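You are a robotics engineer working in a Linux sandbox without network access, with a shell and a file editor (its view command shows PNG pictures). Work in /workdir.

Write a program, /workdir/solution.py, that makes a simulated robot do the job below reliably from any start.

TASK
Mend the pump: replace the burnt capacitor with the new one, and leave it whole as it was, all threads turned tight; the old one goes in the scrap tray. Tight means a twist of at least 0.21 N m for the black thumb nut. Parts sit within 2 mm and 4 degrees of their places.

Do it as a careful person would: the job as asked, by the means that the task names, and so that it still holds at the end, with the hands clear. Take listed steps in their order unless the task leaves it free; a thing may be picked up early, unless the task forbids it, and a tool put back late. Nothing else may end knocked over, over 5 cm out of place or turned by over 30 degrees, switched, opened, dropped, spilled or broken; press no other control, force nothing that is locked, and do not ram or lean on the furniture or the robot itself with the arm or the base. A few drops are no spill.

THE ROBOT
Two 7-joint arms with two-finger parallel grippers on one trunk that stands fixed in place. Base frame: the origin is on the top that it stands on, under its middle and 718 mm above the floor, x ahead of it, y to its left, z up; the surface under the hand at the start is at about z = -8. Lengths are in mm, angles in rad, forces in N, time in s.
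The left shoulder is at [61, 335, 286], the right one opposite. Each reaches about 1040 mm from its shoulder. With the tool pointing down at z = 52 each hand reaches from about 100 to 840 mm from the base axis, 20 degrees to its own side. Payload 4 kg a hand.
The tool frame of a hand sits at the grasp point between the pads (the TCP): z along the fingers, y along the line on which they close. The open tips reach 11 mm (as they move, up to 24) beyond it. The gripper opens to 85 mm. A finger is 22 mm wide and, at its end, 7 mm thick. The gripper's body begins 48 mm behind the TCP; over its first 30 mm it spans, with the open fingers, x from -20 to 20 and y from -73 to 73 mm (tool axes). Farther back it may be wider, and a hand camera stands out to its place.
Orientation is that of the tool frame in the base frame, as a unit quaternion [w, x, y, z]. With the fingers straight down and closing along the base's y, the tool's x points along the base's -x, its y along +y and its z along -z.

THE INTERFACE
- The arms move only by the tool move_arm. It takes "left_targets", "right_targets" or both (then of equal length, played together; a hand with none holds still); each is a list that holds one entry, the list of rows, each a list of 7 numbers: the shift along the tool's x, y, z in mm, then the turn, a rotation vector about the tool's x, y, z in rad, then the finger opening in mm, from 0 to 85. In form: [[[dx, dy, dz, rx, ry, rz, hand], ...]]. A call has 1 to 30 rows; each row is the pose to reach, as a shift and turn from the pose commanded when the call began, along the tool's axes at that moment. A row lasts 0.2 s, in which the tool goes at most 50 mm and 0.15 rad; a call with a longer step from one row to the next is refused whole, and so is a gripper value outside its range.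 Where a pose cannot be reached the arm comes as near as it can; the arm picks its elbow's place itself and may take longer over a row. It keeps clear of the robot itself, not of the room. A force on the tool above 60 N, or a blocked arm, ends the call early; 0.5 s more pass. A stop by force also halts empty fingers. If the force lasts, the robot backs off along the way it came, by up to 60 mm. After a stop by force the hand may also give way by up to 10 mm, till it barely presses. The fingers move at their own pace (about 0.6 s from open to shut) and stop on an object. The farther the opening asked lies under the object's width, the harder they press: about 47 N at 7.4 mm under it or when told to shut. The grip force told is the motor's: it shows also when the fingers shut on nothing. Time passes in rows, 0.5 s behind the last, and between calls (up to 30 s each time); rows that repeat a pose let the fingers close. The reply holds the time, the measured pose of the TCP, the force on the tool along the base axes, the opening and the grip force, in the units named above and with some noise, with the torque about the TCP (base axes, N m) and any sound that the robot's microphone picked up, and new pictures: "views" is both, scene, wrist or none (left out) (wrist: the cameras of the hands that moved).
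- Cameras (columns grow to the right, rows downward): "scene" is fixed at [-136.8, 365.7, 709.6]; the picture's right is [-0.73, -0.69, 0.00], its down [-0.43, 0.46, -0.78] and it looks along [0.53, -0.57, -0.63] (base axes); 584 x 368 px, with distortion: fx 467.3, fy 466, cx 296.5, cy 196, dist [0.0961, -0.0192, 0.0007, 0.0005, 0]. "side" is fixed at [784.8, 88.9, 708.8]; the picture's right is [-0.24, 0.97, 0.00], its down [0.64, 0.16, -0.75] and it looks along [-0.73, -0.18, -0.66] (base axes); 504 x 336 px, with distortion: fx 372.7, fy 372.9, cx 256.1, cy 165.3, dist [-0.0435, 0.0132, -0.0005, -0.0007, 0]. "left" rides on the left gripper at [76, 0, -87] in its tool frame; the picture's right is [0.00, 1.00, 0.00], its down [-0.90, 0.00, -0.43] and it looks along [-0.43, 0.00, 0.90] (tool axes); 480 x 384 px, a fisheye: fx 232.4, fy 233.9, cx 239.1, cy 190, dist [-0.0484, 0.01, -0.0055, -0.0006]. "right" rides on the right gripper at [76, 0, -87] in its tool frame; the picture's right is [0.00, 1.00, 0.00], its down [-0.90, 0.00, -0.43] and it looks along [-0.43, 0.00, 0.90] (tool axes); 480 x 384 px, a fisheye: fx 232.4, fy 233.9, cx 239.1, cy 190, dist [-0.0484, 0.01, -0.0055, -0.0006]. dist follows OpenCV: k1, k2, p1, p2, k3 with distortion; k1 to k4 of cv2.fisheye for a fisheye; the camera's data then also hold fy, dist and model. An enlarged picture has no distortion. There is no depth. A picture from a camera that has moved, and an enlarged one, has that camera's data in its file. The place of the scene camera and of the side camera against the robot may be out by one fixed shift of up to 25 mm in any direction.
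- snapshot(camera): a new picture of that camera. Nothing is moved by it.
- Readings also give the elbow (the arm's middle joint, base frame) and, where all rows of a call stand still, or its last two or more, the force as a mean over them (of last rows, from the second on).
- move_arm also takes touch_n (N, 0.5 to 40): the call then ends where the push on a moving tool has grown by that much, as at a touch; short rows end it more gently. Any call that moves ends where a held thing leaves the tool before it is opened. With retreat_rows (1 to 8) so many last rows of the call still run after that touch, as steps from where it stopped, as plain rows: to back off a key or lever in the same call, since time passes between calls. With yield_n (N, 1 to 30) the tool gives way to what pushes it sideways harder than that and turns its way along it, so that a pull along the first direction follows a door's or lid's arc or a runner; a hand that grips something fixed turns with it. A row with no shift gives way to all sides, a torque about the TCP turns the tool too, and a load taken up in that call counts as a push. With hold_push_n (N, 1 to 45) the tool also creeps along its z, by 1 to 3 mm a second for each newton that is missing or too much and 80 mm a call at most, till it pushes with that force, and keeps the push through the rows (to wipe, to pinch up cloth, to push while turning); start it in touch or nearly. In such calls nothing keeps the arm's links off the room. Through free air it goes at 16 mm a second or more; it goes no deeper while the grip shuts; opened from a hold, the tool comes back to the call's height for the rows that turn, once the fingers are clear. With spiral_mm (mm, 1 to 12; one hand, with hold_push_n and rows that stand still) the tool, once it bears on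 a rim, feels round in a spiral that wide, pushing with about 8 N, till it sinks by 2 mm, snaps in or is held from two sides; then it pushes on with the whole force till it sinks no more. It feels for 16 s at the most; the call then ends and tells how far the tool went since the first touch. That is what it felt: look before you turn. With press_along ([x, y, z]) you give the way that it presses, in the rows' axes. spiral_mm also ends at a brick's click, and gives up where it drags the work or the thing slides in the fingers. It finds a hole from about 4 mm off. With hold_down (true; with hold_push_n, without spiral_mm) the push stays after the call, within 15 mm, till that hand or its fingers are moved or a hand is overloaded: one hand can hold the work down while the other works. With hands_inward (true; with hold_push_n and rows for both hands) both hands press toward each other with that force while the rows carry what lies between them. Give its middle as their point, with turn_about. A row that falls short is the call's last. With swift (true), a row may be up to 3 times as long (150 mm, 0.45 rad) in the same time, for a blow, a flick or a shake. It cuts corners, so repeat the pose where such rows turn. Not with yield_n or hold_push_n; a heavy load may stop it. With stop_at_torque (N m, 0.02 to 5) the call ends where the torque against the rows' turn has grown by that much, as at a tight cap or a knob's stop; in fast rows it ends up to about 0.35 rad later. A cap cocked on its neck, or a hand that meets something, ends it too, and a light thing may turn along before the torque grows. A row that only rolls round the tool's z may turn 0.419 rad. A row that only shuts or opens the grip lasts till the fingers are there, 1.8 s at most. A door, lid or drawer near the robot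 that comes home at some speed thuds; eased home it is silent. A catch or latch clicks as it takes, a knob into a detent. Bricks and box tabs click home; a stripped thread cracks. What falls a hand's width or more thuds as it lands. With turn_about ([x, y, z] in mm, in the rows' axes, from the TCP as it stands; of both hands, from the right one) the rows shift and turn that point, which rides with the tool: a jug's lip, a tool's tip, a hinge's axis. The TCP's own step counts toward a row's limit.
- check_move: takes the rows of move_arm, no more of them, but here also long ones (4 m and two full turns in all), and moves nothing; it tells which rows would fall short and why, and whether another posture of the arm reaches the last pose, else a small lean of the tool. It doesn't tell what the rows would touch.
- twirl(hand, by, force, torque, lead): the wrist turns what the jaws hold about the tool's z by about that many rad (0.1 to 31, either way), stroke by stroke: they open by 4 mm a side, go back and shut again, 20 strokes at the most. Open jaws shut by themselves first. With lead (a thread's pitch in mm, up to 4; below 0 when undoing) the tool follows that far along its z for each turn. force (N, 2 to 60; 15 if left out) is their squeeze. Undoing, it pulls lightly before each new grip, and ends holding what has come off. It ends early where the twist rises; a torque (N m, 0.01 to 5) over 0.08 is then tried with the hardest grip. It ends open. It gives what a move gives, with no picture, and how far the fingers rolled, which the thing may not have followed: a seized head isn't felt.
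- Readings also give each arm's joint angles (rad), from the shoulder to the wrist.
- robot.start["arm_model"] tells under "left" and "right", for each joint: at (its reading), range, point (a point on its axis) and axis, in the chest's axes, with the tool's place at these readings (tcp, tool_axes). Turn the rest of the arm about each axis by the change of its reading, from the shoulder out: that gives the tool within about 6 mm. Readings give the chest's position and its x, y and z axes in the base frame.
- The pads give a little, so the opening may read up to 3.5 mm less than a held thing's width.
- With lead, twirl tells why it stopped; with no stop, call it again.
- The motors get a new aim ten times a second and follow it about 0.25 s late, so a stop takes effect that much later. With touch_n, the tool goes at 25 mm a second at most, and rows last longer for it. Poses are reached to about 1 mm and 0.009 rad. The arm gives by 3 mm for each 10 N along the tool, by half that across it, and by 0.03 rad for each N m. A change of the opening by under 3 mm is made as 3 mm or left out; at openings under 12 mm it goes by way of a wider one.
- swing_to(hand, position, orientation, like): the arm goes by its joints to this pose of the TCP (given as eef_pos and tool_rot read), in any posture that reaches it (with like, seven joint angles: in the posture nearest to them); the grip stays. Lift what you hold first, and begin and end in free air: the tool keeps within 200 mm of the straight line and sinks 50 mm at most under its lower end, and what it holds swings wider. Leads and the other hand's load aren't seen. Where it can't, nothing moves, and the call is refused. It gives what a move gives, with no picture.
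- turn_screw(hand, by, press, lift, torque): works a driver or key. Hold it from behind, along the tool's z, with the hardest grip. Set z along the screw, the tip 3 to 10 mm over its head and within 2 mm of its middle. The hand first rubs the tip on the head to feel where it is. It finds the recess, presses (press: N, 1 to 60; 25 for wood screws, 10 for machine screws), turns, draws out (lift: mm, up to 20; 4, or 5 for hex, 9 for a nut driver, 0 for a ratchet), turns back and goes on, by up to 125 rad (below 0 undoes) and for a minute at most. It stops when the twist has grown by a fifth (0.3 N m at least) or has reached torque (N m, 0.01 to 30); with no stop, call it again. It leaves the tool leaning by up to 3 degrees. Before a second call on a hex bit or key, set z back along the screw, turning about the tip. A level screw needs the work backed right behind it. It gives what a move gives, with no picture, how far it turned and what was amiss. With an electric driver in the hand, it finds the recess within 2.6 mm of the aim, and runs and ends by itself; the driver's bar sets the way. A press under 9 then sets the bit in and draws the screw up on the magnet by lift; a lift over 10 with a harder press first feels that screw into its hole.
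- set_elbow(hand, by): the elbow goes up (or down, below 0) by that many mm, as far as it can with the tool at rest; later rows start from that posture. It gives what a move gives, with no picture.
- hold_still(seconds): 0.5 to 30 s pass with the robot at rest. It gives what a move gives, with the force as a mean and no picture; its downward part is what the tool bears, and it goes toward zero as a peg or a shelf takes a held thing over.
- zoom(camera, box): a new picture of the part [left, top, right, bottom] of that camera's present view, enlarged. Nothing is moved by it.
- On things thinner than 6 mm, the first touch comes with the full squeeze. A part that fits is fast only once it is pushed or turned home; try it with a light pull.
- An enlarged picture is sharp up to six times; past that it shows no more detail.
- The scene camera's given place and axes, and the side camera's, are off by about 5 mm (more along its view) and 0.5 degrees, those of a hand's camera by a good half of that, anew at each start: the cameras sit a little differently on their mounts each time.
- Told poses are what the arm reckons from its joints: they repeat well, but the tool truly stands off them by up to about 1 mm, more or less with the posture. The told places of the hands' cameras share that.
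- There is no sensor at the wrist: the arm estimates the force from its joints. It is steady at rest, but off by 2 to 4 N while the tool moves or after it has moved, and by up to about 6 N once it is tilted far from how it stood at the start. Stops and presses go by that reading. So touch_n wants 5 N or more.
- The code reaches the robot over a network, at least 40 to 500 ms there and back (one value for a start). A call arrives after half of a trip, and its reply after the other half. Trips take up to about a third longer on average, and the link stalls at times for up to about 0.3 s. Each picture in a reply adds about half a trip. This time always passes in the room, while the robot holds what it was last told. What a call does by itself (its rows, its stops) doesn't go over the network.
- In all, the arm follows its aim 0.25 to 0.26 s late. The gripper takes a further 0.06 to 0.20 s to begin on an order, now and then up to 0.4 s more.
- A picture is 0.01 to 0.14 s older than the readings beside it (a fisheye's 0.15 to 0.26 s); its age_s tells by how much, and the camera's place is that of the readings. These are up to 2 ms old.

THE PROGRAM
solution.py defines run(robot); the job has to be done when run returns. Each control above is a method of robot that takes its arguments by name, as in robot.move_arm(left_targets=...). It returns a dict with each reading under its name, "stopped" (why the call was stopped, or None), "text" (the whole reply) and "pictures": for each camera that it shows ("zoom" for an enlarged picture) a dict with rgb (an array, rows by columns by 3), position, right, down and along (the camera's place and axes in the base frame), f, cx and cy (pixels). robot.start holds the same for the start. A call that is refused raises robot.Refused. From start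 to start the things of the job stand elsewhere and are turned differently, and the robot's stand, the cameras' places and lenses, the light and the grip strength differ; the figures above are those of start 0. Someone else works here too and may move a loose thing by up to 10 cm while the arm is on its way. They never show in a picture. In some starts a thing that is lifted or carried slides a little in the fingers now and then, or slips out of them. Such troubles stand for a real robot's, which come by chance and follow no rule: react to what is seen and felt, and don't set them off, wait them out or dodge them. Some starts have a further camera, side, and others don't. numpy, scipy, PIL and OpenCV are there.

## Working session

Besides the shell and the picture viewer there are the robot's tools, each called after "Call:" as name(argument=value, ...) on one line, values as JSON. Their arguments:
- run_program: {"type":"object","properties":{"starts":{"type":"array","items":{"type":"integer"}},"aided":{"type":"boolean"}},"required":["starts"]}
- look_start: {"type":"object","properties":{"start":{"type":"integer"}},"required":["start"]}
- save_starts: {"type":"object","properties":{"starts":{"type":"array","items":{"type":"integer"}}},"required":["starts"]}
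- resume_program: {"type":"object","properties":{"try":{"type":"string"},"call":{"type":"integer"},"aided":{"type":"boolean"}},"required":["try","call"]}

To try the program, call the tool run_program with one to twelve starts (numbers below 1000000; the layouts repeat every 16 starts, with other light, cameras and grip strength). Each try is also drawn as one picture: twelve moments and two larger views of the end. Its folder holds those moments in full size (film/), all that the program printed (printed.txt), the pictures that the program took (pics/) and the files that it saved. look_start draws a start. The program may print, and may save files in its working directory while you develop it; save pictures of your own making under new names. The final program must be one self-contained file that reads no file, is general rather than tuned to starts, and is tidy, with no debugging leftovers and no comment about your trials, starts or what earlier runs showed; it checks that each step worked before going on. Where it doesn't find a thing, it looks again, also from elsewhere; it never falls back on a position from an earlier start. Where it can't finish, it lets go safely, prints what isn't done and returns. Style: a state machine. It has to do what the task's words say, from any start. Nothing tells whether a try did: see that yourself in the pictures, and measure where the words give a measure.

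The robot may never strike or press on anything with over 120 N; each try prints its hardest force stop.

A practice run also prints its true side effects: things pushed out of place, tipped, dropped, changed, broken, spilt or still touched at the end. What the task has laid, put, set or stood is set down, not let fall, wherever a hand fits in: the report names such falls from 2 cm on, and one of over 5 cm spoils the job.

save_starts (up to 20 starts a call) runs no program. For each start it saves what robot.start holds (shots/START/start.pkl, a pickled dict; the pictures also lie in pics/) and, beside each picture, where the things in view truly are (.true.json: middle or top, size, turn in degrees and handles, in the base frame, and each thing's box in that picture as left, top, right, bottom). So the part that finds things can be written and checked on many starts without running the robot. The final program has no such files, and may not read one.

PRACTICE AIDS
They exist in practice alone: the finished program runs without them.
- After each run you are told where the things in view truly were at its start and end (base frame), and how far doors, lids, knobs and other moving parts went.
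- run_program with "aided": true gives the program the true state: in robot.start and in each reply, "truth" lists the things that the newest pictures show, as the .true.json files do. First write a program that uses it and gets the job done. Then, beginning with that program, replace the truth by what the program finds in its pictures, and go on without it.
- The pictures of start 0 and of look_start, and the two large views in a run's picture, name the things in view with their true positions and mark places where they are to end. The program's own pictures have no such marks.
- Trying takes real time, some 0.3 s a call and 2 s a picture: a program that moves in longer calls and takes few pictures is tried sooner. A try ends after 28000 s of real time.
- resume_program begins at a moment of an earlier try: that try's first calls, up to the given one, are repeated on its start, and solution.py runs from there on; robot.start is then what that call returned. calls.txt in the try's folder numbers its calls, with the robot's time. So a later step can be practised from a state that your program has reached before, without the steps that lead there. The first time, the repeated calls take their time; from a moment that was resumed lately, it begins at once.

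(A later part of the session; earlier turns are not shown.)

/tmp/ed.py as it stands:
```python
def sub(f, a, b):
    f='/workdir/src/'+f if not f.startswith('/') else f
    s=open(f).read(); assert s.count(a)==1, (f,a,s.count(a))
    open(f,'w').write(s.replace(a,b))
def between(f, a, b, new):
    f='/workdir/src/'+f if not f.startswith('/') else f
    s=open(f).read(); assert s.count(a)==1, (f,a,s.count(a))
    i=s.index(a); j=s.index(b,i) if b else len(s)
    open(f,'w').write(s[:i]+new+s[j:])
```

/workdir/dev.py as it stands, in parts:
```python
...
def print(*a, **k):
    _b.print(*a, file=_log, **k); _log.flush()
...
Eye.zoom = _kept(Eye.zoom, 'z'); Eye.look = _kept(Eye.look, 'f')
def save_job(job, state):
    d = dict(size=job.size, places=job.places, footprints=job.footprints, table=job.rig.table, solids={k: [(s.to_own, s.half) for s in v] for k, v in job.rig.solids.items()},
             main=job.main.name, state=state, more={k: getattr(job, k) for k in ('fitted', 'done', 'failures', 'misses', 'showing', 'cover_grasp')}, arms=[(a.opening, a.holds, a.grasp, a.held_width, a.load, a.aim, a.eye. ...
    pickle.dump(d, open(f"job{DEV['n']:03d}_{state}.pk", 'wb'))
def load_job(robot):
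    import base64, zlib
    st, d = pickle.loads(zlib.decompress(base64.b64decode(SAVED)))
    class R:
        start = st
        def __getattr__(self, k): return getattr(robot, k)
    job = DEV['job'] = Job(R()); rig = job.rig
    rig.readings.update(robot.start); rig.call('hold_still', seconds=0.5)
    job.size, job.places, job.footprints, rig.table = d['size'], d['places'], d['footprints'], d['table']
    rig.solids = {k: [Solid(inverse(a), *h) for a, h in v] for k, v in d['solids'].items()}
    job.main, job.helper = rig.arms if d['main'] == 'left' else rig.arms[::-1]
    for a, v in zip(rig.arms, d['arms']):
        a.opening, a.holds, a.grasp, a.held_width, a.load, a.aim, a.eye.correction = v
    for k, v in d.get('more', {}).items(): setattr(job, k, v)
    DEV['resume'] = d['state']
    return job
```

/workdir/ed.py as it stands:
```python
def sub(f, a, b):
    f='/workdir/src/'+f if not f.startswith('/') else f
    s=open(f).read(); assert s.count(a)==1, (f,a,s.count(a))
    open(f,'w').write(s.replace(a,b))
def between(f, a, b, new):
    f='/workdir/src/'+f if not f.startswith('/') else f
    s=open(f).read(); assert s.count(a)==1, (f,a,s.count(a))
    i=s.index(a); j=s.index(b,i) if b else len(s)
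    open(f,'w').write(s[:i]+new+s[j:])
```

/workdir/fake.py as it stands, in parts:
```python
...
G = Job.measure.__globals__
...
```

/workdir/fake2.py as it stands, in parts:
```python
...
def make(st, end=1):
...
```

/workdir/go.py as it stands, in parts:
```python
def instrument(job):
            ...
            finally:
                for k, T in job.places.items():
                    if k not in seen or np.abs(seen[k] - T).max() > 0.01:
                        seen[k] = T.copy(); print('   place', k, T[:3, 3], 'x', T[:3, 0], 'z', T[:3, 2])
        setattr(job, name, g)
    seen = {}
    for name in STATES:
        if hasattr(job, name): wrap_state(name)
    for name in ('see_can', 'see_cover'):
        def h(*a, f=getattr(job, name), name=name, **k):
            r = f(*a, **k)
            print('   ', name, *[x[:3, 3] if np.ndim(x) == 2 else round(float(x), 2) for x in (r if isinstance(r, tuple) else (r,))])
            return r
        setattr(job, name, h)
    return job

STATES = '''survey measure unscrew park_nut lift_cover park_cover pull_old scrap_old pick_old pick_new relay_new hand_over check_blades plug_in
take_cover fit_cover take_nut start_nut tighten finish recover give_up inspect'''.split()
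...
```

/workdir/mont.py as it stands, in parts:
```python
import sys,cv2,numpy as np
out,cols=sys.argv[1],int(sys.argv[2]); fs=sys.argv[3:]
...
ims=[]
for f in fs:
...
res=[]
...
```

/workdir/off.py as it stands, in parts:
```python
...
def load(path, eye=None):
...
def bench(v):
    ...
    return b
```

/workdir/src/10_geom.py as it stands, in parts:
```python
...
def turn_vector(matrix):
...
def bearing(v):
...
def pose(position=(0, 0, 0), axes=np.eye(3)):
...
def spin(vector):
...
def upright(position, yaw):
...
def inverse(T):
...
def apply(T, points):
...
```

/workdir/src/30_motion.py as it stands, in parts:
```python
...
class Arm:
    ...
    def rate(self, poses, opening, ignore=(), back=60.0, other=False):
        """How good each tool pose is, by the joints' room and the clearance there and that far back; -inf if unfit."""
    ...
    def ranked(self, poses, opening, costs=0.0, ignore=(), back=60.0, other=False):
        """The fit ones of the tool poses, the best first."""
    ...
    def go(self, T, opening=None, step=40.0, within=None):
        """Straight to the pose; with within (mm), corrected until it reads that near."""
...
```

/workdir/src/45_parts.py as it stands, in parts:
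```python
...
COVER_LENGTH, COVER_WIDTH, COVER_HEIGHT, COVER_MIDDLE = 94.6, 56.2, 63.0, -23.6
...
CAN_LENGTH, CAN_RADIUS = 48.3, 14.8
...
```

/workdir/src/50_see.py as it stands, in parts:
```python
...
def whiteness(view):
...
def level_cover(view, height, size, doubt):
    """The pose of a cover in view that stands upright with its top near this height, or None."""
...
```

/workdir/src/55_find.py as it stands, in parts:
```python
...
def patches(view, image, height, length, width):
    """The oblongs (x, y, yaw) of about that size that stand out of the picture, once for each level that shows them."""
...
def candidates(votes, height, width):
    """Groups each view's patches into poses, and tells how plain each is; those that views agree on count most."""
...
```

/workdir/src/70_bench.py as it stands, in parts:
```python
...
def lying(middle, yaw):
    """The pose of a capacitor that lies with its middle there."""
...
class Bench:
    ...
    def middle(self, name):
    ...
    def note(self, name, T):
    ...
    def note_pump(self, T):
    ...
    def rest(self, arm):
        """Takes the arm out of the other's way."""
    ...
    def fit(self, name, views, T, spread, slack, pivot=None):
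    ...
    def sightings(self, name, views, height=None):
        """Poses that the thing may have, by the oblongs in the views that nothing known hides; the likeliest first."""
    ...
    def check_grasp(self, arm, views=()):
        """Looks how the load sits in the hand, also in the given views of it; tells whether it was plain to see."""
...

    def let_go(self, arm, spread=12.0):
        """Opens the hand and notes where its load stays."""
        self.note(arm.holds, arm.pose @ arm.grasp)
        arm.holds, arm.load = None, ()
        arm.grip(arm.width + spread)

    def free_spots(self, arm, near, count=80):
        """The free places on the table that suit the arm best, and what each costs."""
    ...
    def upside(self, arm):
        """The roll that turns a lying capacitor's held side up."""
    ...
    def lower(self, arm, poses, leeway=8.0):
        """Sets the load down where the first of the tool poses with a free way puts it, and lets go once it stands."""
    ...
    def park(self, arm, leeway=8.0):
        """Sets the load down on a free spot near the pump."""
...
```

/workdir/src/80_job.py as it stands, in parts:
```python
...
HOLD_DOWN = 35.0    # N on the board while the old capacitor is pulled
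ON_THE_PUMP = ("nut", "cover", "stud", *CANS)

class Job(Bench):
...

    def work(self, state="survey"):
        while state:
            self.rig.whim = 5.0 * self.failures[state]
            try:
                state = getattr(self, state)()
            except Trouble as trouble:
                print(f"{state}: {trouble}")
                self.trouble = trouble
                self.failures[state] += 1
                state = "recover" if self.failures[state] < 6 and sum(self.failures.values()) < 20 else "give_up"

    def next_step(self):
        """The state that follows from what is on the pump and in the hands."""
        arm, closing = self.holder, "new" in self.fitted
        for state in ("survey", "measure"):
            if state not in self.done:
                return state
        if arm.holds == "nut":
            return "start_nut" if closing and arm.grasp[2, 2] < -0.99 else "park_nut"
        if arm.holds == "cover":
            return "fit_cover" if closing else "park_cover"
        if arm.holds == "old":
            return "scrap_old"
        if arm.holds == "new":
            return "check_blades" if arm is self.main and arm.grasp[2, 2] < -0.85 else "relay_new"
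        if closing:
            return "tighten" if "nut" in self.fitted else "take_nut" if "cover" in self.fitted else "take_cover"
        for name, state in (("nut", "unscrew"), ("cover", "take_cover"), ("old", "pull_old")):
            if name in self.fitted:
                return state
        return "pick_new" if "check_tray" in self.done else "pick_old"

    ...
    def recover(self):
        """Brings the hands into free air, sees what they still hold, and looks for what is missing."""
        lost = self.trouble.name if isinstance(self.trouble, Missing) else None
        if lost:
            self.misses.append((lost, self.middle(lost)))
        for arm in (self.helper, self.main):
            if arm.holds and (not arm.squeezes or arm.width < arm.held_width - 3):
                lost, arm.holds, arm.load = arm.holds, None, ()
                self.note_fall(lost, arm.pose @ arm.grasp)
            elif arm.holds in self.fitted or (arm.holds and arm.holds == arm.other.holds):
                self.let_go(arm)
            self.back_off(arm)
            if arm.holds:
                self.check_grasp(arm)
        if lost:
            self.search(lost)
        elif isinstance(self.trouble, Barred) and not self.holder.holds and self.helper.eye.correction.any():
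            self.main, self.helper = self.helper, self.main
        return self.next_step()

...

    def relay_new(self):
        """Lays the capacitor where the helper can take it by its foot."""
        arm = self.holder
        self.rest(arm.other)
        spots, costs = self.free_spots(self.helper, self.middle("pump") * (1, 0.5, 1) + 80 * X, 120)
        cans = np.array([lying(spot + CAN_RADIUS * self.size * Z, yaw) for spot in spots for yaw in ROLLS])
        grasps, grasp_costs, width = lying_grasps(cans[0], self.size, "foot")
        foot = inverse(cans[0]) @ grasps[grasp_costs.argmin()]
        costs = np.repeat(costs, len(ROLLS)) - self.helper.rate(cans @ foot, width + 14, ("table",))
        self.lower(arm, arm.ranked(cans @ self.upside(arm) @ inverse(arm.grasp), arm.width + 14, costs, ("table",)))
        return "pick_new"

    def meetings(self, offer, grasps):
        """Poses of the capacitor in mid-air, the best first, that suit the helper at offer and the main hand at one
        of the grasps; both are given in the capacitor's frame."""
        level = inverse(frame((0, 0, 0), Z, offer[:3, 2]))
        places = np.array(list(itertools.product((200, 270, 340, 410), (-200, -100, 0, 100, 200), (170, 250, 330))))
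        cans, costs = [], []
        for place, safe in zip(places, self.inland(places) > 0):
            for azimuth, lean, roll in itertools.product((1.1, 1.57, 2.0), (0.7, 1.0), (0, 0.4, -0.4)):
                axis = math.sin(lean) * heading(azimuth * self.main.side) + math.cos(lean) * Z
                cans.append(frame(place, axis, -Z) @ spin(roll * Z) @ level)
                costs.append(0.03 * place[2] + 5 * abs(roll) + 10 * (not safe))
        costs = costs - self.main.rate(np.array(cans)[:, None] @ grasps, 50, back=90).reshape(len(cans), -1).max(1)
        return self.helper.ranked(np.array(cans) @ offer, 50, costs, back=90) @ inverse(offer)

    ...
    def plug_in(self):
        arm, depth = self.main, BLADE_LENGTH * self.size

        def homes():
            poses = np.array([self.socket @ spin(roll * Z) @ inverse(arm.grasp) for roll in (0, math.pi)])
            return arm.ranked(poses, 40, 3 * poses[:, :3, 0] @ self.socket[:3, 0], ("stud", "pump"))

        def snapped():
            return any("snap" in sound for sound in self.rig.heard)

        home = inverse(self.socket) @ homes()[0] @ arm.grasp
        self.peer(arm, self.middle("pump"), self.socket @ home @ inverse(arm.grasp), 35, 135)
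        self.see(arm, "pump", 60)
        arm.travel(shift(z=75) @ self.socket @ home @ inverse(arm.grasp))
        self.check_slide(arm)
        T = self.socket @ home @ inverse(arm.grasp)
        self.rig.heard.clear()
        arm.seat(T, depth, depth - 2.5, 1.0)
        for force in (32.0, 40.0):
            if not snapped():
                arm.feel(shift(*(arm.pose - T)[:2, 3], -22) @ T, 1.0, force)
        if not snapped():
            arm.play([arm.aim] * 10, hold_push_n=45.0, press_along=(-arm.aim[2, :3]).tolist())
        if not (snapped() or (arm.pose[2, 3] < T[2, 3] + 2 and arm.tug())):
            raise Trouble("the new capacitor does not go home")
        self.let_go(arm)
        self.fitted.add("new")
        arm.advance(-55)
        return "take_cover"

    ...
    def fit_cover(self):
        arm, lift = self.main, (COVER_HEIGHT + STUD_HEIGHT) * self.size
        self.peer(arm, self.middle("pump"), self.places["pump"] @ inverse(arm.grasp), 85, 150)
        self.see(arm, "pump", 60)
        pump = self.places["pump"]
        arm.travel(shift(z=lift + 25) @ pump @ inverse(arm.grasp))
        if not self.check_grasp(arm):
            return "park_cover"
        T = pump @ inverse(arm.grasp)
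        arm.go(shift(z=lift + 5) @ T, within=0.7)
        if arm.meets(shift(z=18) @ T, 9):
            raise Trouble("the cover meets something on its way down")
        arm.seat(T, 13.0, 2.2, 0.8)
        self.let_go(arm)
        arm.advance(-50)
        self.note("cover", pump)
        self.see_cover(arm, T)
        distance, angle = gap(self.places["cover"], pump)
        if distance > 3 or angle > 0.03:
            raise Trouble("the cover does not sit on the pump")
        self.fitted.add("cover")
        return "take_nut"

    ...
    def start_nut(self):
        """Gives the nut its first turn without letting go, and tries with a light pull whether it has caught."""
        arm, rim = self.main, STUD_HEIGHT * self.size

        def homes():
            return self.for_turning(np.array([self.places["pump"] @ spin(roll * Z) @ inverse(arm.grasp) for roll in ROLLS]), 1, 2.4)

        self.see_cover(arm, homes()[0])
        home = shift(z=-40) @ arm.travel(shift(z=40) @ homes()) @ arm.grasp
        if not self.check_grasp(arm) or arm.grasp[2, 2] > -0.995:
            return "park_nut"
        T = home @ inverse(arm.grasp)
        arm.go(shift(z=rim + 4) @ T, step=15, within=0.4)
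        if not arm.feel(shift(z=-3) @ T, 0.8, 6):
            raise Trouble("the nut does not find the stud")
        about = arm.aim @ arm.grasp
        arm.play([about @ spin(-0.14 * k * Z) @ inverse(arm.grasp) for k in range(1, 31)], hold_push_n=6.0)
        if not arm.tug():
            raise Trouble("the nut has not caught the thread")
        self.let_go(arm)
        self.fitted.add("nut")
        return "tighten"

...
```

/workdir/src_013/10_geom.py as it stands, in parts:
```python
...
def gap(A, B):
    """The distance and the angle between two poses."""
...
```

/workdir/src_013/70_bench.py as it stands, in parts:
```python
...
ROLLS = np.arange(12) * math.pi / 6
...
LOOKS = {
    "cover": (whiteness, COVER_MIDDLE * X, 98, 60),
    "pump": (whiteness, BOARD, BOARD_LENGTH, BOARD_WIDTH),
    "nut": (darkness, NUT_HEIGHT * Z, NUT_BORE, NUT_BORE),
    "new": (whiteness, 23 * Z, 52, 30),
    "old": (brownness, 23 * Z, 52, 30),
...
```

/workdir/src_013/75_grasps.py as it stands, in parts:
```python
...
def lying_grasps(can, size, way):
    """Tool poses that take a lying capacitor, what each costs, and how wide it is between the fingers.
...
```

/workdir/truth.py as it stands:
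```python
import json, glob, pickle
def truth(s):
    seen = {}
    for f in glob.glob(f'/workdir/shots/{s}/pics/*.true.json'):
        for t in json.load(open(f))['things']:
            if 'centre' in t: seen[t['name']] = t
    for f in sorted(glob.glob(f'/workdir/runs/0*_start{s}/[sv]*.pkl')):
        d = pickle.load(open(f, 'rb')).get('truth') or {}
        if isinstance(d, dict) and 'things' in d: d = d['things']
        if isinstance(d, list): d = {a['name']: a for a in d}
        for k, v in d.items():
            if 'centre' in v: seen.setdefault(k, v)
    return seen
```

```bash
cd /workdir; cat > /tmp/e.py <<'EOF'
from ed import *
between('80_job.py','    def work(self, state="survey"):','    def next_step',
'''    def work(self, state="survey"):
        for steps in itertools.count():
            self.rig.whim = 5.0 * self.failures[state]
            try:
                state = getattr(self, state if steps < MOST_STEPS else "give_up")()
            except Trouble as trouble:
                print(f"{state}: {trouble}")
                self.trouble = trouble
                self.failures[state] += 1
                state = "recover" if self.failures[state] < MOST_TRIES else "give_up"
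            if state is None:
                return

''')
sub('80_job.py','ON_THE_PUMP = (','MOST_STEPS, MOST_TRIES = 80, 6\nON_THE_PUMP = (')
sub('80_job.py','''            if arm.holds:
                self.check_grasp(arm)
        if lost:''','''            if arm.holds and not self.check_grasp(arm):
                self.rest(arm.other)
                self.park(arm, leeway=15)
        if lost:''')
sub('80_job.py','''        if not self.check_grasp(arm):
            return "park_cover"
''','''        self.check_slide(arm)
''')
sub('80_job.py','''        if not self.check_grasp(arm) or arm.grasp[2, 2] > -0.995:
''','''        if self.check_grasp(arm) and arm.grasp[2, 2] > -0.99:
''')
sub('70_bench.py','''    def let_go(self''','''    def check_slide(self, arm):
        """The same for a grasp that is known well: the look counts only if it shows that the load has slid."""
        known = arm.grasp
        self.check_grasp(arm)
        distance, angle = gap(known, arm.grasp)
        if distance < 1.5 and angle < 0.04:
            arm.grasp = known

    def let_go(self''')
sub('/workdir/dev.py',", 'showing', 'cover_grasp')",")")
between('/workdir/go.py',"    for name in ('see_can', 'see_cover'):","    return job",
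'''    def fit(name, views, T, *a, f=job.fit, **k):
        r = f(name, views, T, *a, **k); D = inverse(T) @ r[0]
        print('    fit', name, len(views), 'found %.2f' % r[1], 'moved', (r[0] - T)[:3, 3], 'turned', np.degrees(turn_vector(D[:3, :3])))
        return r
    job.fit = fit
''')
sub('/workdir/go.py',"lift_cover park_cover","check_tray park_cover")
sub('/workdir/dev.py',"def save_job","""_fb = fit_blades
def fit_blades(views, T, size):
    r = _fb(views, T, size); print('    blades %.2f' % r[1], 'roll %.0f' % math.degrees(turn_vector((inverse(T) @ r[0])[:3, :3])[2]))
    return r
def save_job""")
EOF
PYTHONPATH=. python3 /tmp/e.py
cat > t/dry.py <<'EOF'
import sys; sys.path.insert(0,'/workdir')
from fake2 import *
import traceback
def dry(st, end=1):
    r,job=make(st, end)
    job.done.add('survey')
    job.recognise=lambda name,view,T: T
    job.fit=lambda name,views,T,*a: (T,1)
    job.nut_height=lambda v: 0
    G['fit_blades']=lambda v,T,s:(T,1)
    G['sign_near']=lambda *a: np.zeros((3,2))
    G['sample']=lambda *a: np.linspace(0,1,50)
    cnt={}
    def cal(eye,sights,cover,size):
        cnt[eye.arm.name[0]]=len(sights); eye.correction=np.full(6,1e-6); return cover,size,0
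    G['calibrate']=cal
    def seat(s,T,*a): s.go(T); s.rig.heard.append('snap')
    Arm.seat=seat; Arm.tug=lambda s: True
    out=[]; t0=time.time(); state='measure'; n=0
    hd=job.hold_down
    def hd2():
        try: T=hd(); D=inverse(job.places['pump'])@T; out.append(f"press {apply(D,24*Z)[:2].round()} z{D[:3,2].round(1)}"); return T
        except Trouble as e: out.append(f'NOHOLD {e}'); return job.helper.aim
    job.hold_down=hd2
    while state and n<30:
        n+=1
        try:
            was=state; state=getattr(job,state)()
        except Trouble as e:
            out.append(f'TROUBLE {state}: {e} @{[f.name for f in traceback.extract_tb(e.__traceback__)][1:]}'); break
        if was=='park_cover': out.append(f"nut {job.places['nut'][:2,3].round()} cover {job.places['cover'][:2,3].round()}")
        if state=='relay_new': out.append('RELAY '+' '.join(f'{a.name} {a.width:.0f}' for a in job.rig.arms if a.holds))
        if was=='relay_new': out.append(f"to {job.middle('new').round()}")
        if was=='hand_over': out.append(f"meet {job.main.pose[:3,3].round()}")
    print(st,end,job.main.name,cnt,round(r.t),f'{time.time()-t0:.0f}s',*out,flush=True)
for st in sys.argv[1:]: dry(abs(int(st)), -1 if st[0]=='-' else 1)
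EOF
export OMP_NUM_THREADS=1; (python3 t/dry.py 0 1 2 3 4 5 6 7 > /tmp/d1 2>&1 &  python3 t/dry.py 8 9 10 11 12 13 14 15 > /tmp/d2 2>&1; wait); cat /tmp/d1 /tmp/d2
```

```text
0 1 right {'l': 8, 'r': 8} 292 13s nut [108. 129.] cover [157.  28.] press [14.  6.] z[-0.  -0.7 -0.7] RELAY right 55 to [333. 107.   1.] meet [ 410. -244.  198.]
1 1 right {'l': 8, 'r': 8} 293 14s nut [ 74. 151.] cover [85. 80.] press [14.  6.] z[-0.  -0.7 -0.7] RELAY right 55 to [332. -92.   3.] meet [340. 157. 198.]
2 1 left {'r': 8, 'l': 8} 270 20s nut [ 142. -114.] cover [  32. -185.] press [-11.  14.] z[-0.8 -0.3 -0.5] meet [410. 134. 210.]
3 1 left {'r': 8, 'l': 8} 274 7s nut [ 273. -103.] cover [303.  -6.] press [-7. 13.] z[-0.3 -0.8 -0.5] meet [410. 134. 211.]
4 1 left {'r': 8, 'l': 8} 331 11s nut [177.  -6.] cover [173. 114.] press [ -6. -16.] z[ 0.4  0.9 -0.4] RELAY right 64 to [  7. 119.   1.] meet [200. 130. 297.]
5 1 left {'r': 8, 'l': 8} 271 8s nut [ 307. -149.] cover [297. -71.] press [-10.  15.] z[-0.9 -0.4 -0.4] meet [ 340. -155.  199.]
6 1 right {'l': 8, 'r': 8} 299 10s nut [296.  50.] cover [ 26. 116.] press [15.  7.] z[-0.  -0.7 -0.7] RELAY right 30 to [262. -68.   3.] meet [ 340. -135.  211.]
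7 1 left {'r': 8, 'l': 8} 287 17s nut [ 176. -192.] cover [  74. -152.] press [-7. 14.] z[-0.3 -0.8 -0.5] meet [ 410. -166.  211.]
8 1 left {'r': 8, 'l': 8} 207 8s nut [ 162. -182.] cover [ -48. -158.] press [ -5. -15.] z[ 0.4  0.9 -0.4] RELAY left 60 TROUBLE relay_new: the left hand finds no room there @['relay_new', 'ranked']
9 1 left {'r': 8, 'l': 8} 286 9s nut [ 311. -144.] cover [  30. -164.] press [-7. 14.] z[-0.4 -0.9 -0.4] meet [ 340. -156.  198.]
10 1 left {'r': 8, 'l': 8} 267 20s nut [ 136. -146.] cover [  26. -187.] press [-9. 14.] z[-0.7 -0.7 -0.4] meet [ 340. -156.  198.]
11 1 left {'r': 8, 'l': 8} 290 8s nut [294. -36.] cover [194.   6.] press [-10. -15.] z[-0.9  0.4 -0.4] meet [ 340. -155.  199.]
12 1 left {'r': 8, 'l': 8} 277 9s nut [  55. -146.] cover [ 348. -146.] press [-8. 15.] z[-0.7 -0.7 -0.4] meet [ 340. -156.  199.]
13 1 left {'r': 8, 'l': 8} 283 22s nut [ 141. -160.] cover [ 341. -112.] press [-7. 14.] z[-0.3 -0.8 -0.5] meet [340. 134. 211.]
14 1 left {'r': 8, 'l': 8} 290 9s nut [  48. -154.] cover [306. -85.] press [-10.  16.] z[-0.8 -0.3 -0.5] meet [340. 134. 211.]
15 1 left {'r': 8, 'l': 8} 269 10s nut [ 116. -136.] cover [  15. -155.] press [-9. 15.] z[-0.9 -0.4 -0.4] meet [ 340. -156.  198.]
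```

```bash
cd /workdir; cat > t/a.py <<'EOF'
import sys; sys.path.insert(0,'/workdir')
from fake2 import *
for st in range(16):
    r,job=make(st)
    print(st, ' '.join(f"{k}={job.places[k][:2,3].round()}@{math.degrees(bearing(job.places[k][:3,2 if k=='new' else 0])):.0f}" for k in ('pump','tray','block','new','leaflet')))
r,job=make(8); job.main,job.helper=job.rig.arms
spots,costs=job.free_spots(job.helper, job.middle("pump") * (1, 0.5, 1) + 80 * X, 120)
print(np.c_[spots,costs].round()[:40])
EOF
python3 t/a.py
```

```text
0 pump=[288. -51.]@-76 tray=[ 355. -207.]@-81 block=[243. 149.]@-90 new=[256.  95.]@-1 leaflet=[413. -31.]@-79
1 pump=[224.  31.]@-84 tray=[ 247. -156.]@-52 block=[206. 248.]@-54 new=[238. 175.]@-159 leaflet=[368.  59.]@-81
2 pump=[292. -24.]@-86 tray=[ 191. -277.]@-100 block=[317. 175.]@-77 new=[282. 242.]@-153 leaflet=[375. -69.]@-103
3 pump=[123. -13.]@-104 tray=[ 183. -240.]@-73 block=[263. 165.]@-92 new=[296. 235.]@-136 leaflet=[376. -69.]@-102
4 pump=[207. 384.]@72 tray=[120. 631.]@60 block=[ 30. 198.]@0 new=[36. 58.]@159 leaflet=[-56. 408.]@95
5 pump=[ 157. -119.]@-68 tray=[ 303. -297.]@-81 block=[275. 131.]@-88 new=[295.  91.]@-53 leaflet=[380. -98.]@-85
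6 pump=[146.  20.]@-105 tray=[ 243. -222.]@-73 block=[277. 188.]@-112 new=[384. 166.]@-124 leaflet=[360. -26.]@-100
7 pump=[266. -42.]@-98 tray=[ 286. -289.]@-58 block=[210. 161.]@-99 new=[245. 239.]@-90 leaflet=[384. -26.]@-80
8 pump=[132.  28.]@87 tray=[ 11. 210.]@100 block=[  40. -195.]@0 new=[-30. -87.]@-3 leaflet=[-116.   50.]@90
9 pump=[191. -54.]@-98 tray=[ 254. -263.]@-104 block=[229. 174.]@-91 new=[308. 158.]@166 leaflet=[369. -11.]@-77
10 pump=[256.   4.]@-108 tray=[ 260. -241.]@-85 block=[239. 208.]@-98 new=[287. 192.]@80 leaflet=[377.  -7.]@-91
11 pump=[ 204. -156.]@-13 tray=[ 314. -347.]@-62 block=[243. 101.]@-107 new=[297.  59.]@71 leaflet=[ 391. -134.]@-77
12 pump=[205. -86.]@-90 tray=[ 298. -288.]@-52 block=[202. 101.]@-79 new=[163. 169.]@-115 leaflet=[377. -69.]@-77
13 pump=[231.  20.]@-110 tray=[ 288. -216.]@-97 block=[202. 224.]@-97 new=[227. 296.]@176 leaflet=[383.  24.]@-84
14 pump=[ 228. -184.]@-74 tray=[ 226. -419.]@-73 block=[236.  27.]@0 new=[355. 160.]@139 leaflet=[ 362. -200.]@-95
15 pump=[266. -76.]@-79 tray=[ 283. -257.]@-73 block=[183. 185.]@-47 new=[225. 144.]@-9 leaflet=[370. -27.]@-78
[[ 121.  182.   -1.   29.]
 [ 121.  152.   -1.   29.]
 [ 121.  212.   -1.   32.]
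 [  31.  122.   -1.   33.]
 [ 151.  212.   -1.   33.]
 [ 151.  182.   -1.   33.]
 [  91.  152.   -1.   35.]
 [ 151.  152.   -1.   35.]
 [   1.  122.   -1.   36.]
 [  61.  122.   -1.   36.]
 [  91.  182.   -1.   37.]
 [ 121.  122.   -1.   37.]
 [  91.  122.   -1.   37.]
 [ 151.  122.   -1.   39.]
 [ -29.  122.   -1.   39.]
 [  61.  152.   -1.   40.]
 [ 121.   92.   -1.   40.]
 [ 181.  152.   -1.   41.]
 [ 151.   92.   -1.   42.]
 [  31.  152.   -1.   42.]
 [ -59.  182.   -1.   44.]
 [ -59.  212.   -1.   45.]
 [   1.  152.   -1.   45.]
 [ 181.  122.   -1.   45.]
 [ 121.   62.   -1.   47.]
 [  61.  182.   -1.   47.]
 [  31.   92.   -1.   47.]
 [ 151.  242.   -1.   47.]
 [ 151.   62.   -1.   47.]
 [ -59.   92.   -1.   47.]
 [ -29.  152.   -1.   48.]
 [ -59.  152.   -1.   49.]
 [  61. -118.   -1.   49.]
 [ -29.   92.   -1.   49.]
 [ 121. -148.   -1.   49.]
 [   1.   92.   -1.   49.]
 [  31.  182.   -1.   50.]
 [ 181.   92.   -1.   50.]
 [  61.  -88.   -1.   50.]
 [ -29.  182.   -1.   50.]]
```

Call:
look_start(start=8)

```text
clock: 0.0
left_eef_pos: [332.6, 175.1, 370.6]
left_tool_rot: [-0.001, 0.0, 1.0, 0.0]
left_wrist_force: [0.4, 0.1, 0.5]
left_moment: [-0.01, 0.06, 0.0]
left_grip_width: 85.2
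left_finger_force: 0.1
left_joint angles: [0.501, 0.002, -0.01, 1.653, 0.0, 1.489, 2.628]
left_elbow: [63.3, 334.0, 707.1]
right_eef_pos: [364.7, -89.6, 382.1]
right_tool_rot: [0.0, -0.001, 1.0, 0.0]
right_wrist_force: [0.2, 0.0, 0.0]
right_moment: [0.01, 0.03, 0.0]
right_grip_width: 85.2
right_finger_force: 0.1
right_joint angles: [0.419, 0.192, -0.311, 1.414, 0.059, 1.545, 2.417]
right_elbow: [134.2, -302.8, 699.0]
chest position: [-0.1, 0.1, 286.0]
chest axes: [[1.0, 0.0, 0.0], [0.0, 1.0, 0.0], [0.0, 0.0, 1.0]]
pictures: runs/014_start8/pics/000_scene.png, runs/014_start8/pics/000_right.png, runs/014_start8/pics/000_left.png, runs/014_start8/pics/000_side.png
```

```bash
cd /workdir; S=560 python3 mont.py a 2 runs/014_start8/pics/000_scene.png runs/014_start8/pics/000_side.png runs/014_start8/pics/000_left.png runs/014_start8/pics/000_right.png
```

```text
(no output)
```

View /workdir/view/a.png

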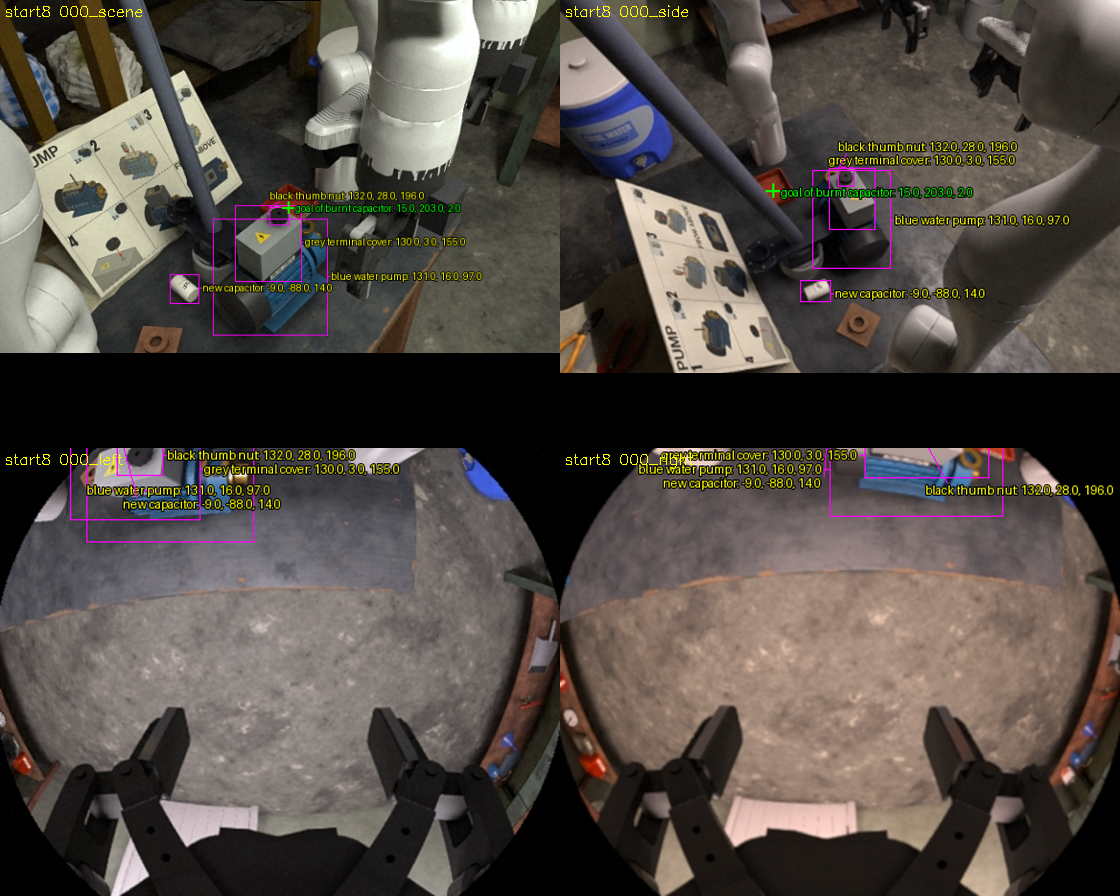

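```bash
cd /workdir; cat > /tmp/e.py <<'EOF'
from ed import *
between('80_job.py','    def relay_new','    def meetings','''    def relay_new(self):
        """Lays the capacitor where the helper can take it by its foot."""
        arm, rolls = self.holder, np.array([0, 0.3, -0.3, 0.6, -0.6])
        self.rest(arm.other)
        spots, costs = self.free_spots(self.helper, self.middle("pump") * (1, 0.5, 1) + 80 * X, 120)
        cans = np.array([lying(spot + CAN_RADIUS * self.size * Z, yaw) for spot in spots for yaw in ROLLS])
        grasps, grasp_costs, width = lying_grasps(cans[0], self.size, "foot")
        foot = inverse(cans[0]) @ grasps[grasp_costs.argmin()]
        costs = np.repeat(costs, len(ROLLS)) - self.helper.rate(cans @ foot, width + 14, ("table",))
        poses = cans[:, None] @ [spin(roll * Z) for roll in rolls] @ self.upside(arm) @ inverse(arm.grasp)
        self.lower(arm, arm.ranked(poses, arm.width + 14, np.add.outer(costs, 25 * np.abs(rolls)).ravel(), ("table",)))
        return "pick_new"

''')
EOF
PYTHONPATH=. python3 /tmp/e.py
export OMP_NUM_THREADS=1; (python3 t/dry.py 8 -8 4 -4 -1 -2 -3 -5 > /tmp/d1 2>&1 &  python3 t/dry.py -6 -7 -9 -10 -11 -12 -13 -14 -15 > /tmp/d2 2>&1; wait); cat /tmp/d1 /tmp/d2
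```

```text
8 1 left {'r': 8, 'l': 8} 345 12s nut [ 162. -182.] cover [ -48. -158.] press [ -5. -15.] z[ 0.4  0.9 -0.4] RELAY left 60 to [150. 212.   9.] meet [410. 245. 199.]
8 -1 left {'r': 8, 'l': 8} 341 12s nut [ 162. -182.] cover [ -48. -158.] press [ -5. -15.] z[ 0.4  0.9 -0.4] RELAY left 60 to [150. 211.   9.] meet [ 340. -155.  199.]
4 1 left {'r': 8, 'l': 8} 331 12s nut [177.  -6.] cover [173. 114.] press [ -6. -16.] z[ 0.4  0.9 -0.4] RELAY right 64 to [  7. 119.   1.] meet [200. 130. 297.]
4 -1 left {'r': 8, 'l': 8} 337 13s nut [177.  -6.] cover [173. 114.] press [ -6. -16.] z[ 0.4  0.9 -0.4] RELAY right 64 to [ 40. 118.   1.] meet [206. 132. 215.]
1 -1 right {'l': 8, 'r': 8} 292 15s nut [ 74. 151.] cover [85. 80.] press [14.  6.] z[-0.  -0.7 -0.7] RELAY right 55 to [332. -92.   4.] meet [340. 157. 198.]
2 -1 left {'r': 8, 'l': 8} 285 21s nut [ 142. -114.] cover [  32. -185.] press [-11.  14.] z[-0.8 -0.3 -0.5] meet [410. 134. 210.]
3 -1 left {'r': 8, 'l': 8} 287 8s nut [ 273. -103.] cover [303.  -6.] press [-7. 13.] z[-0.3 -0.8 -0.5] meet [340. 134. 211.]
5 -1 right {'l': 8, 'r': 8} 298 8s nut [127. 121.] cover [277. -52.] press [ 6. 12.] z[-0.  -0.8 -0.5] meet [ 340. -234.  211.]
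6 -1 right {'l': 8, 'r': 8} 284 8s nut [296.  50.] cover [ 26. 116.] press [15.  7.] z[-0.  -0.7 -0.7] meet [340. -35. 211.]
7 -1 left {'r': 8, 'l': 8} 278 17s nut [ 176. -192.] cover [  74. -152.] press [-7. 14.] z[-0.3 -0.8 -0.5] meet [ 410. -166.  211.]
9 -1 left {'r': 8, 'l': 8} 303 9s nut [ 311. -144.] cover [  30. -164.] press [-7. 14.] z[-0.4 -0.9 -0.4] meet [ 340. -156.  198.]
10 -1 left {'r': 8, 'l': 8} 266 21s nut [ 136. -146.] cover [  26. -187.] press [-9. 14.] z[-0.7 -0.7 -0.4] meet [ 340. -156.  198.]
11 -1 left {'r': 8, 'l': 8} 290 8s nut [294. -36.] cover [194.   6.] press [-10. -15.] z[-0.9  0.4 -0.4] meet [ 340. -155.  199.]
12 -1 left {'r': 8, 'l': 8} 293 10s nut [  55. -146.] cover [ 348. -146.] press [-8. 15.] z[-0.7 -0.7 -0.4] meet [ 340. -156.  199.]
13 -1 left {'r': 8, 'l': 8} 314 27s nut [ 141. -160.] cover [ 341. -112.] press [-7. 14.] z[-0.3 -0.8 -0.5] RELAY right 30 to [ 79. 141.   8.] meet [340. 134. 211.]
14 -1 left {'r': 8, 'l': 8} 287 9s nut [  48. -154.] cover [306. -85.] press [-10.  16.] z[-0.8 -0.3 -0.5] meet [340. 134. 211.]
15 -1 left {'r': 8, 'l': 8} 260 10s nut [ 116. -136.] cover [  15. -155.] press [-9. 15.] z[-0.9 -0.4 -0.4] meet [ 340. -156.  198.]
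```

```bash
cd /workdir; cat > t/sv2.py <<'EOF'
import sys; sys.path.insert(0,'/workdir')
from off import *
import truth as _t
for run in sys.argv[1:]:
    fs=sorted(glob.glob(f'{run}/v*_survey_*.png'))
    vs=[load(f) for f in fs]
    k=next((i for i,v in enumerate(vs) if v.bend is None),None)
    wide=vs[:k]; b=bench(wide[0]); b.places={}; b.rig.solids={}; b.size=1.0; b.rig.table=-5.0; b.fitted={'nut','cover','old'}
    t=_t.truth(int(run.split('start')[-1]))
    out=[]
    S=b.sightings('cover',wide,178)
    out.append('cover '+str([int(np.linalg.norm(apply(T,COVER_MIDDLE*X)[:2]-t['grey terminal cover']['centre'][:2])) for T in S]))
    for v in vs[k:k+3]:
        if v.bend is None:
            c=level_cover(v,178,1.0,8.0); out.append('sign '+str(None if c is None else (c[:3,3]-t['black thumb nut']['centre']).round()))
            if c is not None: b.note_pump(c); break
    if 'pump' not in b.places: b.note_pump(upright([*t['black thumb nut']['centre'][:2],178],math.radians(t['blue water pump']['yaw'])))
    for name,m in (('tray','scrap tray'),('block','spares block'),('new','new capacitor')):
        h=b.rig.table+(CAN_RADIUS if name=='new' else LOOKS[name][1][2])
        S=b.sightings(name,wide,h)
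        out.append(name+' '+str([int(np.linalg.norm(apply(T,LOOKS[name][1])[:2]-t[m]['centre'][:2])) if m in t else apply(T,LOOKS[name][1])[:2].round() for T in S][:4]))
        if S: b.note(name,S[0])
    print(run,*out)
EOF
export OMP_NUM_THREADS=1; python3 t/sv2.py runs/013_start*
```

```text
runs/013_start16 cover [1, 820, 457] sign [ -0.   1. -24.] tray [3, 421] block [2] new [4, 311, 321]
runs/013_start17 cover [2, 785, 824] sign [  4.   6. -25.] tray [4, 573] block [0] new [6, 307, 330]
runs/013_start18 cover [1, 523] sign [  2.   1. -18.] tray [2] block [1, 309] new [4, 450, 666]
runs/013_start19 cover [2, 714] sign [ 2.  1. -4.] tray [3, 409] block [3] new [0, 432]
runs/013_start20 cover [1126, 1, 821] sign [ 7. -2. 18.] tray [5, 449, 1167] block [6, 144] new [9]
runs/013_start21 cover [4, 870, 841, 809, 794, 452] sign [  1.  -3. -19.] tray [6] block [3] new [2, 322]
runs/013_start22 cover [0] sign [ 3. -3. -2.] tray [7, 404, 439] block [3] new [0, 306, 473, 310]
runs/013_start23 cover [824, 4, 471, 497, 868, 507, 662] sign [-3.  4. -8.] tray [8] block [3] new [3, 589, 413, 436]
runs/013_start24 cover [3, 790] sign [-3. -5.  1.] tray [2, 399] block [3, 694] new [2, 344, 790]
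runs/013_start25 cover [1, 829, 571, 504, 432] sign [  0.  -0. -18.] tray [4, 436] block [2] new [6, 420, 323, 494]
runs/013_start26 cover [2, 528] sign [  0.  -1. -18.] tray [2, 445, 472] block [0] new [2, 363, 392]
runs/013_start27 cover [4, 851] sign [ 2. -1. -9.] tray [0, 445, 1163] block [2, 482] new [6, 376]
```

```bash
cd /workdir; cat > t/sv3.py <<'EOF'
import sys; sys.path.insert(0,'/workdir')
from off import *
for run in sys.argv[1:]:
    fs=sorted(glob.glob(f'{run}/v*_survey_*.png'))
    vs=[load(f) for f in fs]
    k=next((i for i,v in enumerate(vs) if v.bend is None),None)
    wide=vs[:k]
    votes=[patches(v,whiteness(v),178,98,60) for v in wide]
    print(run[-2:],len(wide),[(T[:2,3].round().tolist(),round(w,1),sum(len(o)>0 and np.linalg.norm(o[:,:2]-T[:2,3],axis=1).min()<30 for o in votes)) for T,w in candidates(votes,178,60)][:5])
EOF
export OMP_NUM_THREADS=1; python3 t/sv3.py runs/013_start* | sed 's/np.float64//g; s/np.int64//g'
```

```text
16 8 [([284.0, -28.0], (12.4), (5)), ([6.0, 743.0], (3.0), (2)), ([548.0, -402.0], (2.4), (1)), ([589.0, -745.0], (2.2), (1)), ([-108.0, 281.0], (1.4), (1))]
17 8 [([224.0, 51.0], (10.3), (5)), ([-163.0, 738.0], (2.7), (2)), ([-23.0, 840.0], (2.0), (2)), ([-244.0, -134.0], (1.4), (1)), ([722.0, -63.0], (1.0), (1))]
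18 8 [([290.0, 0.0], (6.9), (4)), ([177.0, 1164.0], (3.0), (1)), ([-219.0, -115.0], (1.7), (1)), ([689.0, -146.0], (1.0), (1)), ([144.0, -280.0], (1.0), (1))]
19 8 [([130.0, 10.0], (11.6), (6)), ([838.0, -71.0], (2.0), (1)), ([27.0, 432.0], (1.4), (1)), ([172.0, 1173.0], (1.4), (1)), ([85.0, -195.0], (1.0), (1))]
20 8 [([393.0, -751.0], (2.6), (1)), ([200.0, 360.0], (2.2), (1)), ([109.0, -458.0], (2.0), (2)), ([26.0, -434.0], (1.0), (1)), ([445.0, 749.0], (1.0), (1))]
21 8 [([151.0, -94.0], (12.7), (5)), ([-105.0, 735.0], (4.4), (2)), ([57.0, 738.0], (2.8), (2)), ([71.0, 708.0], (2.2), (1)), ([-82.0, 662.0], (2.2), (1))]
22 8 [([152.0, 44.0], (10.2), (5)), ([136.0, 1170.0], (2.2), (1)), ([105.0, 842.0], (1.4), (1)), ([408.0, 570.0], (1.0), (1)), ([269.0, -485.0], (1.0), (1))]
23 8 [([-3.0, 759.0], (3.8), (3)), ([267.0, -16.0], (3.4), (3)), ([534.0, -409.0], (2.2), (1)), ([-220.0, -113.0], (2.2), (1)), ([-169.0, 731.0], (2.2), (1))]
24 8 [([127.0, 0.0], (10.0), (5)), ([513.0, -826.0], (2.4), (1)), ([523.0, -683.0], (2.0), (1)), ([77.0, 340.0], (1.4), (1)), ([321.0, 505.0], (1.0), (1))]
25 8 [([195.0, -31.0], (13.4), (5)), ([-65.0, 756.0], (3.5), (2)), ([274.0, -596.0], (2.4), (1)), ([546.0, -392.0], (2.2), (1)), ([-228.0, -126.0], (2.2), (1))]
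26 8 [([261.0, 27.0], (11.7), (5)), ([-238.0, -142.0], (1.7), (1)), ([68.0, -132.0], (1.0), (1)), ([-13.0, 727.0], (1.0), (1)), ([337.0, -490.0], (1.0), (1))]
27 8 [([177.0, -152.0], (9.5), (3)), ([-27.0, 676.0], (3.4), (3)), ([592.0, -768.0], (2.4), (1)), ([281.0, -690.0], (1.0), (1)), ([-140.0, 256.0], (1.0), (1))]
```

```bash
cd /workdir; S=400 python3 mont.py a 4 $(ls runs/013_start20/v*_survey_f*.png | head -8) $(ls runs/013_start23/v*_survey_f*.png | head -8)
```

```text
(no output)
```

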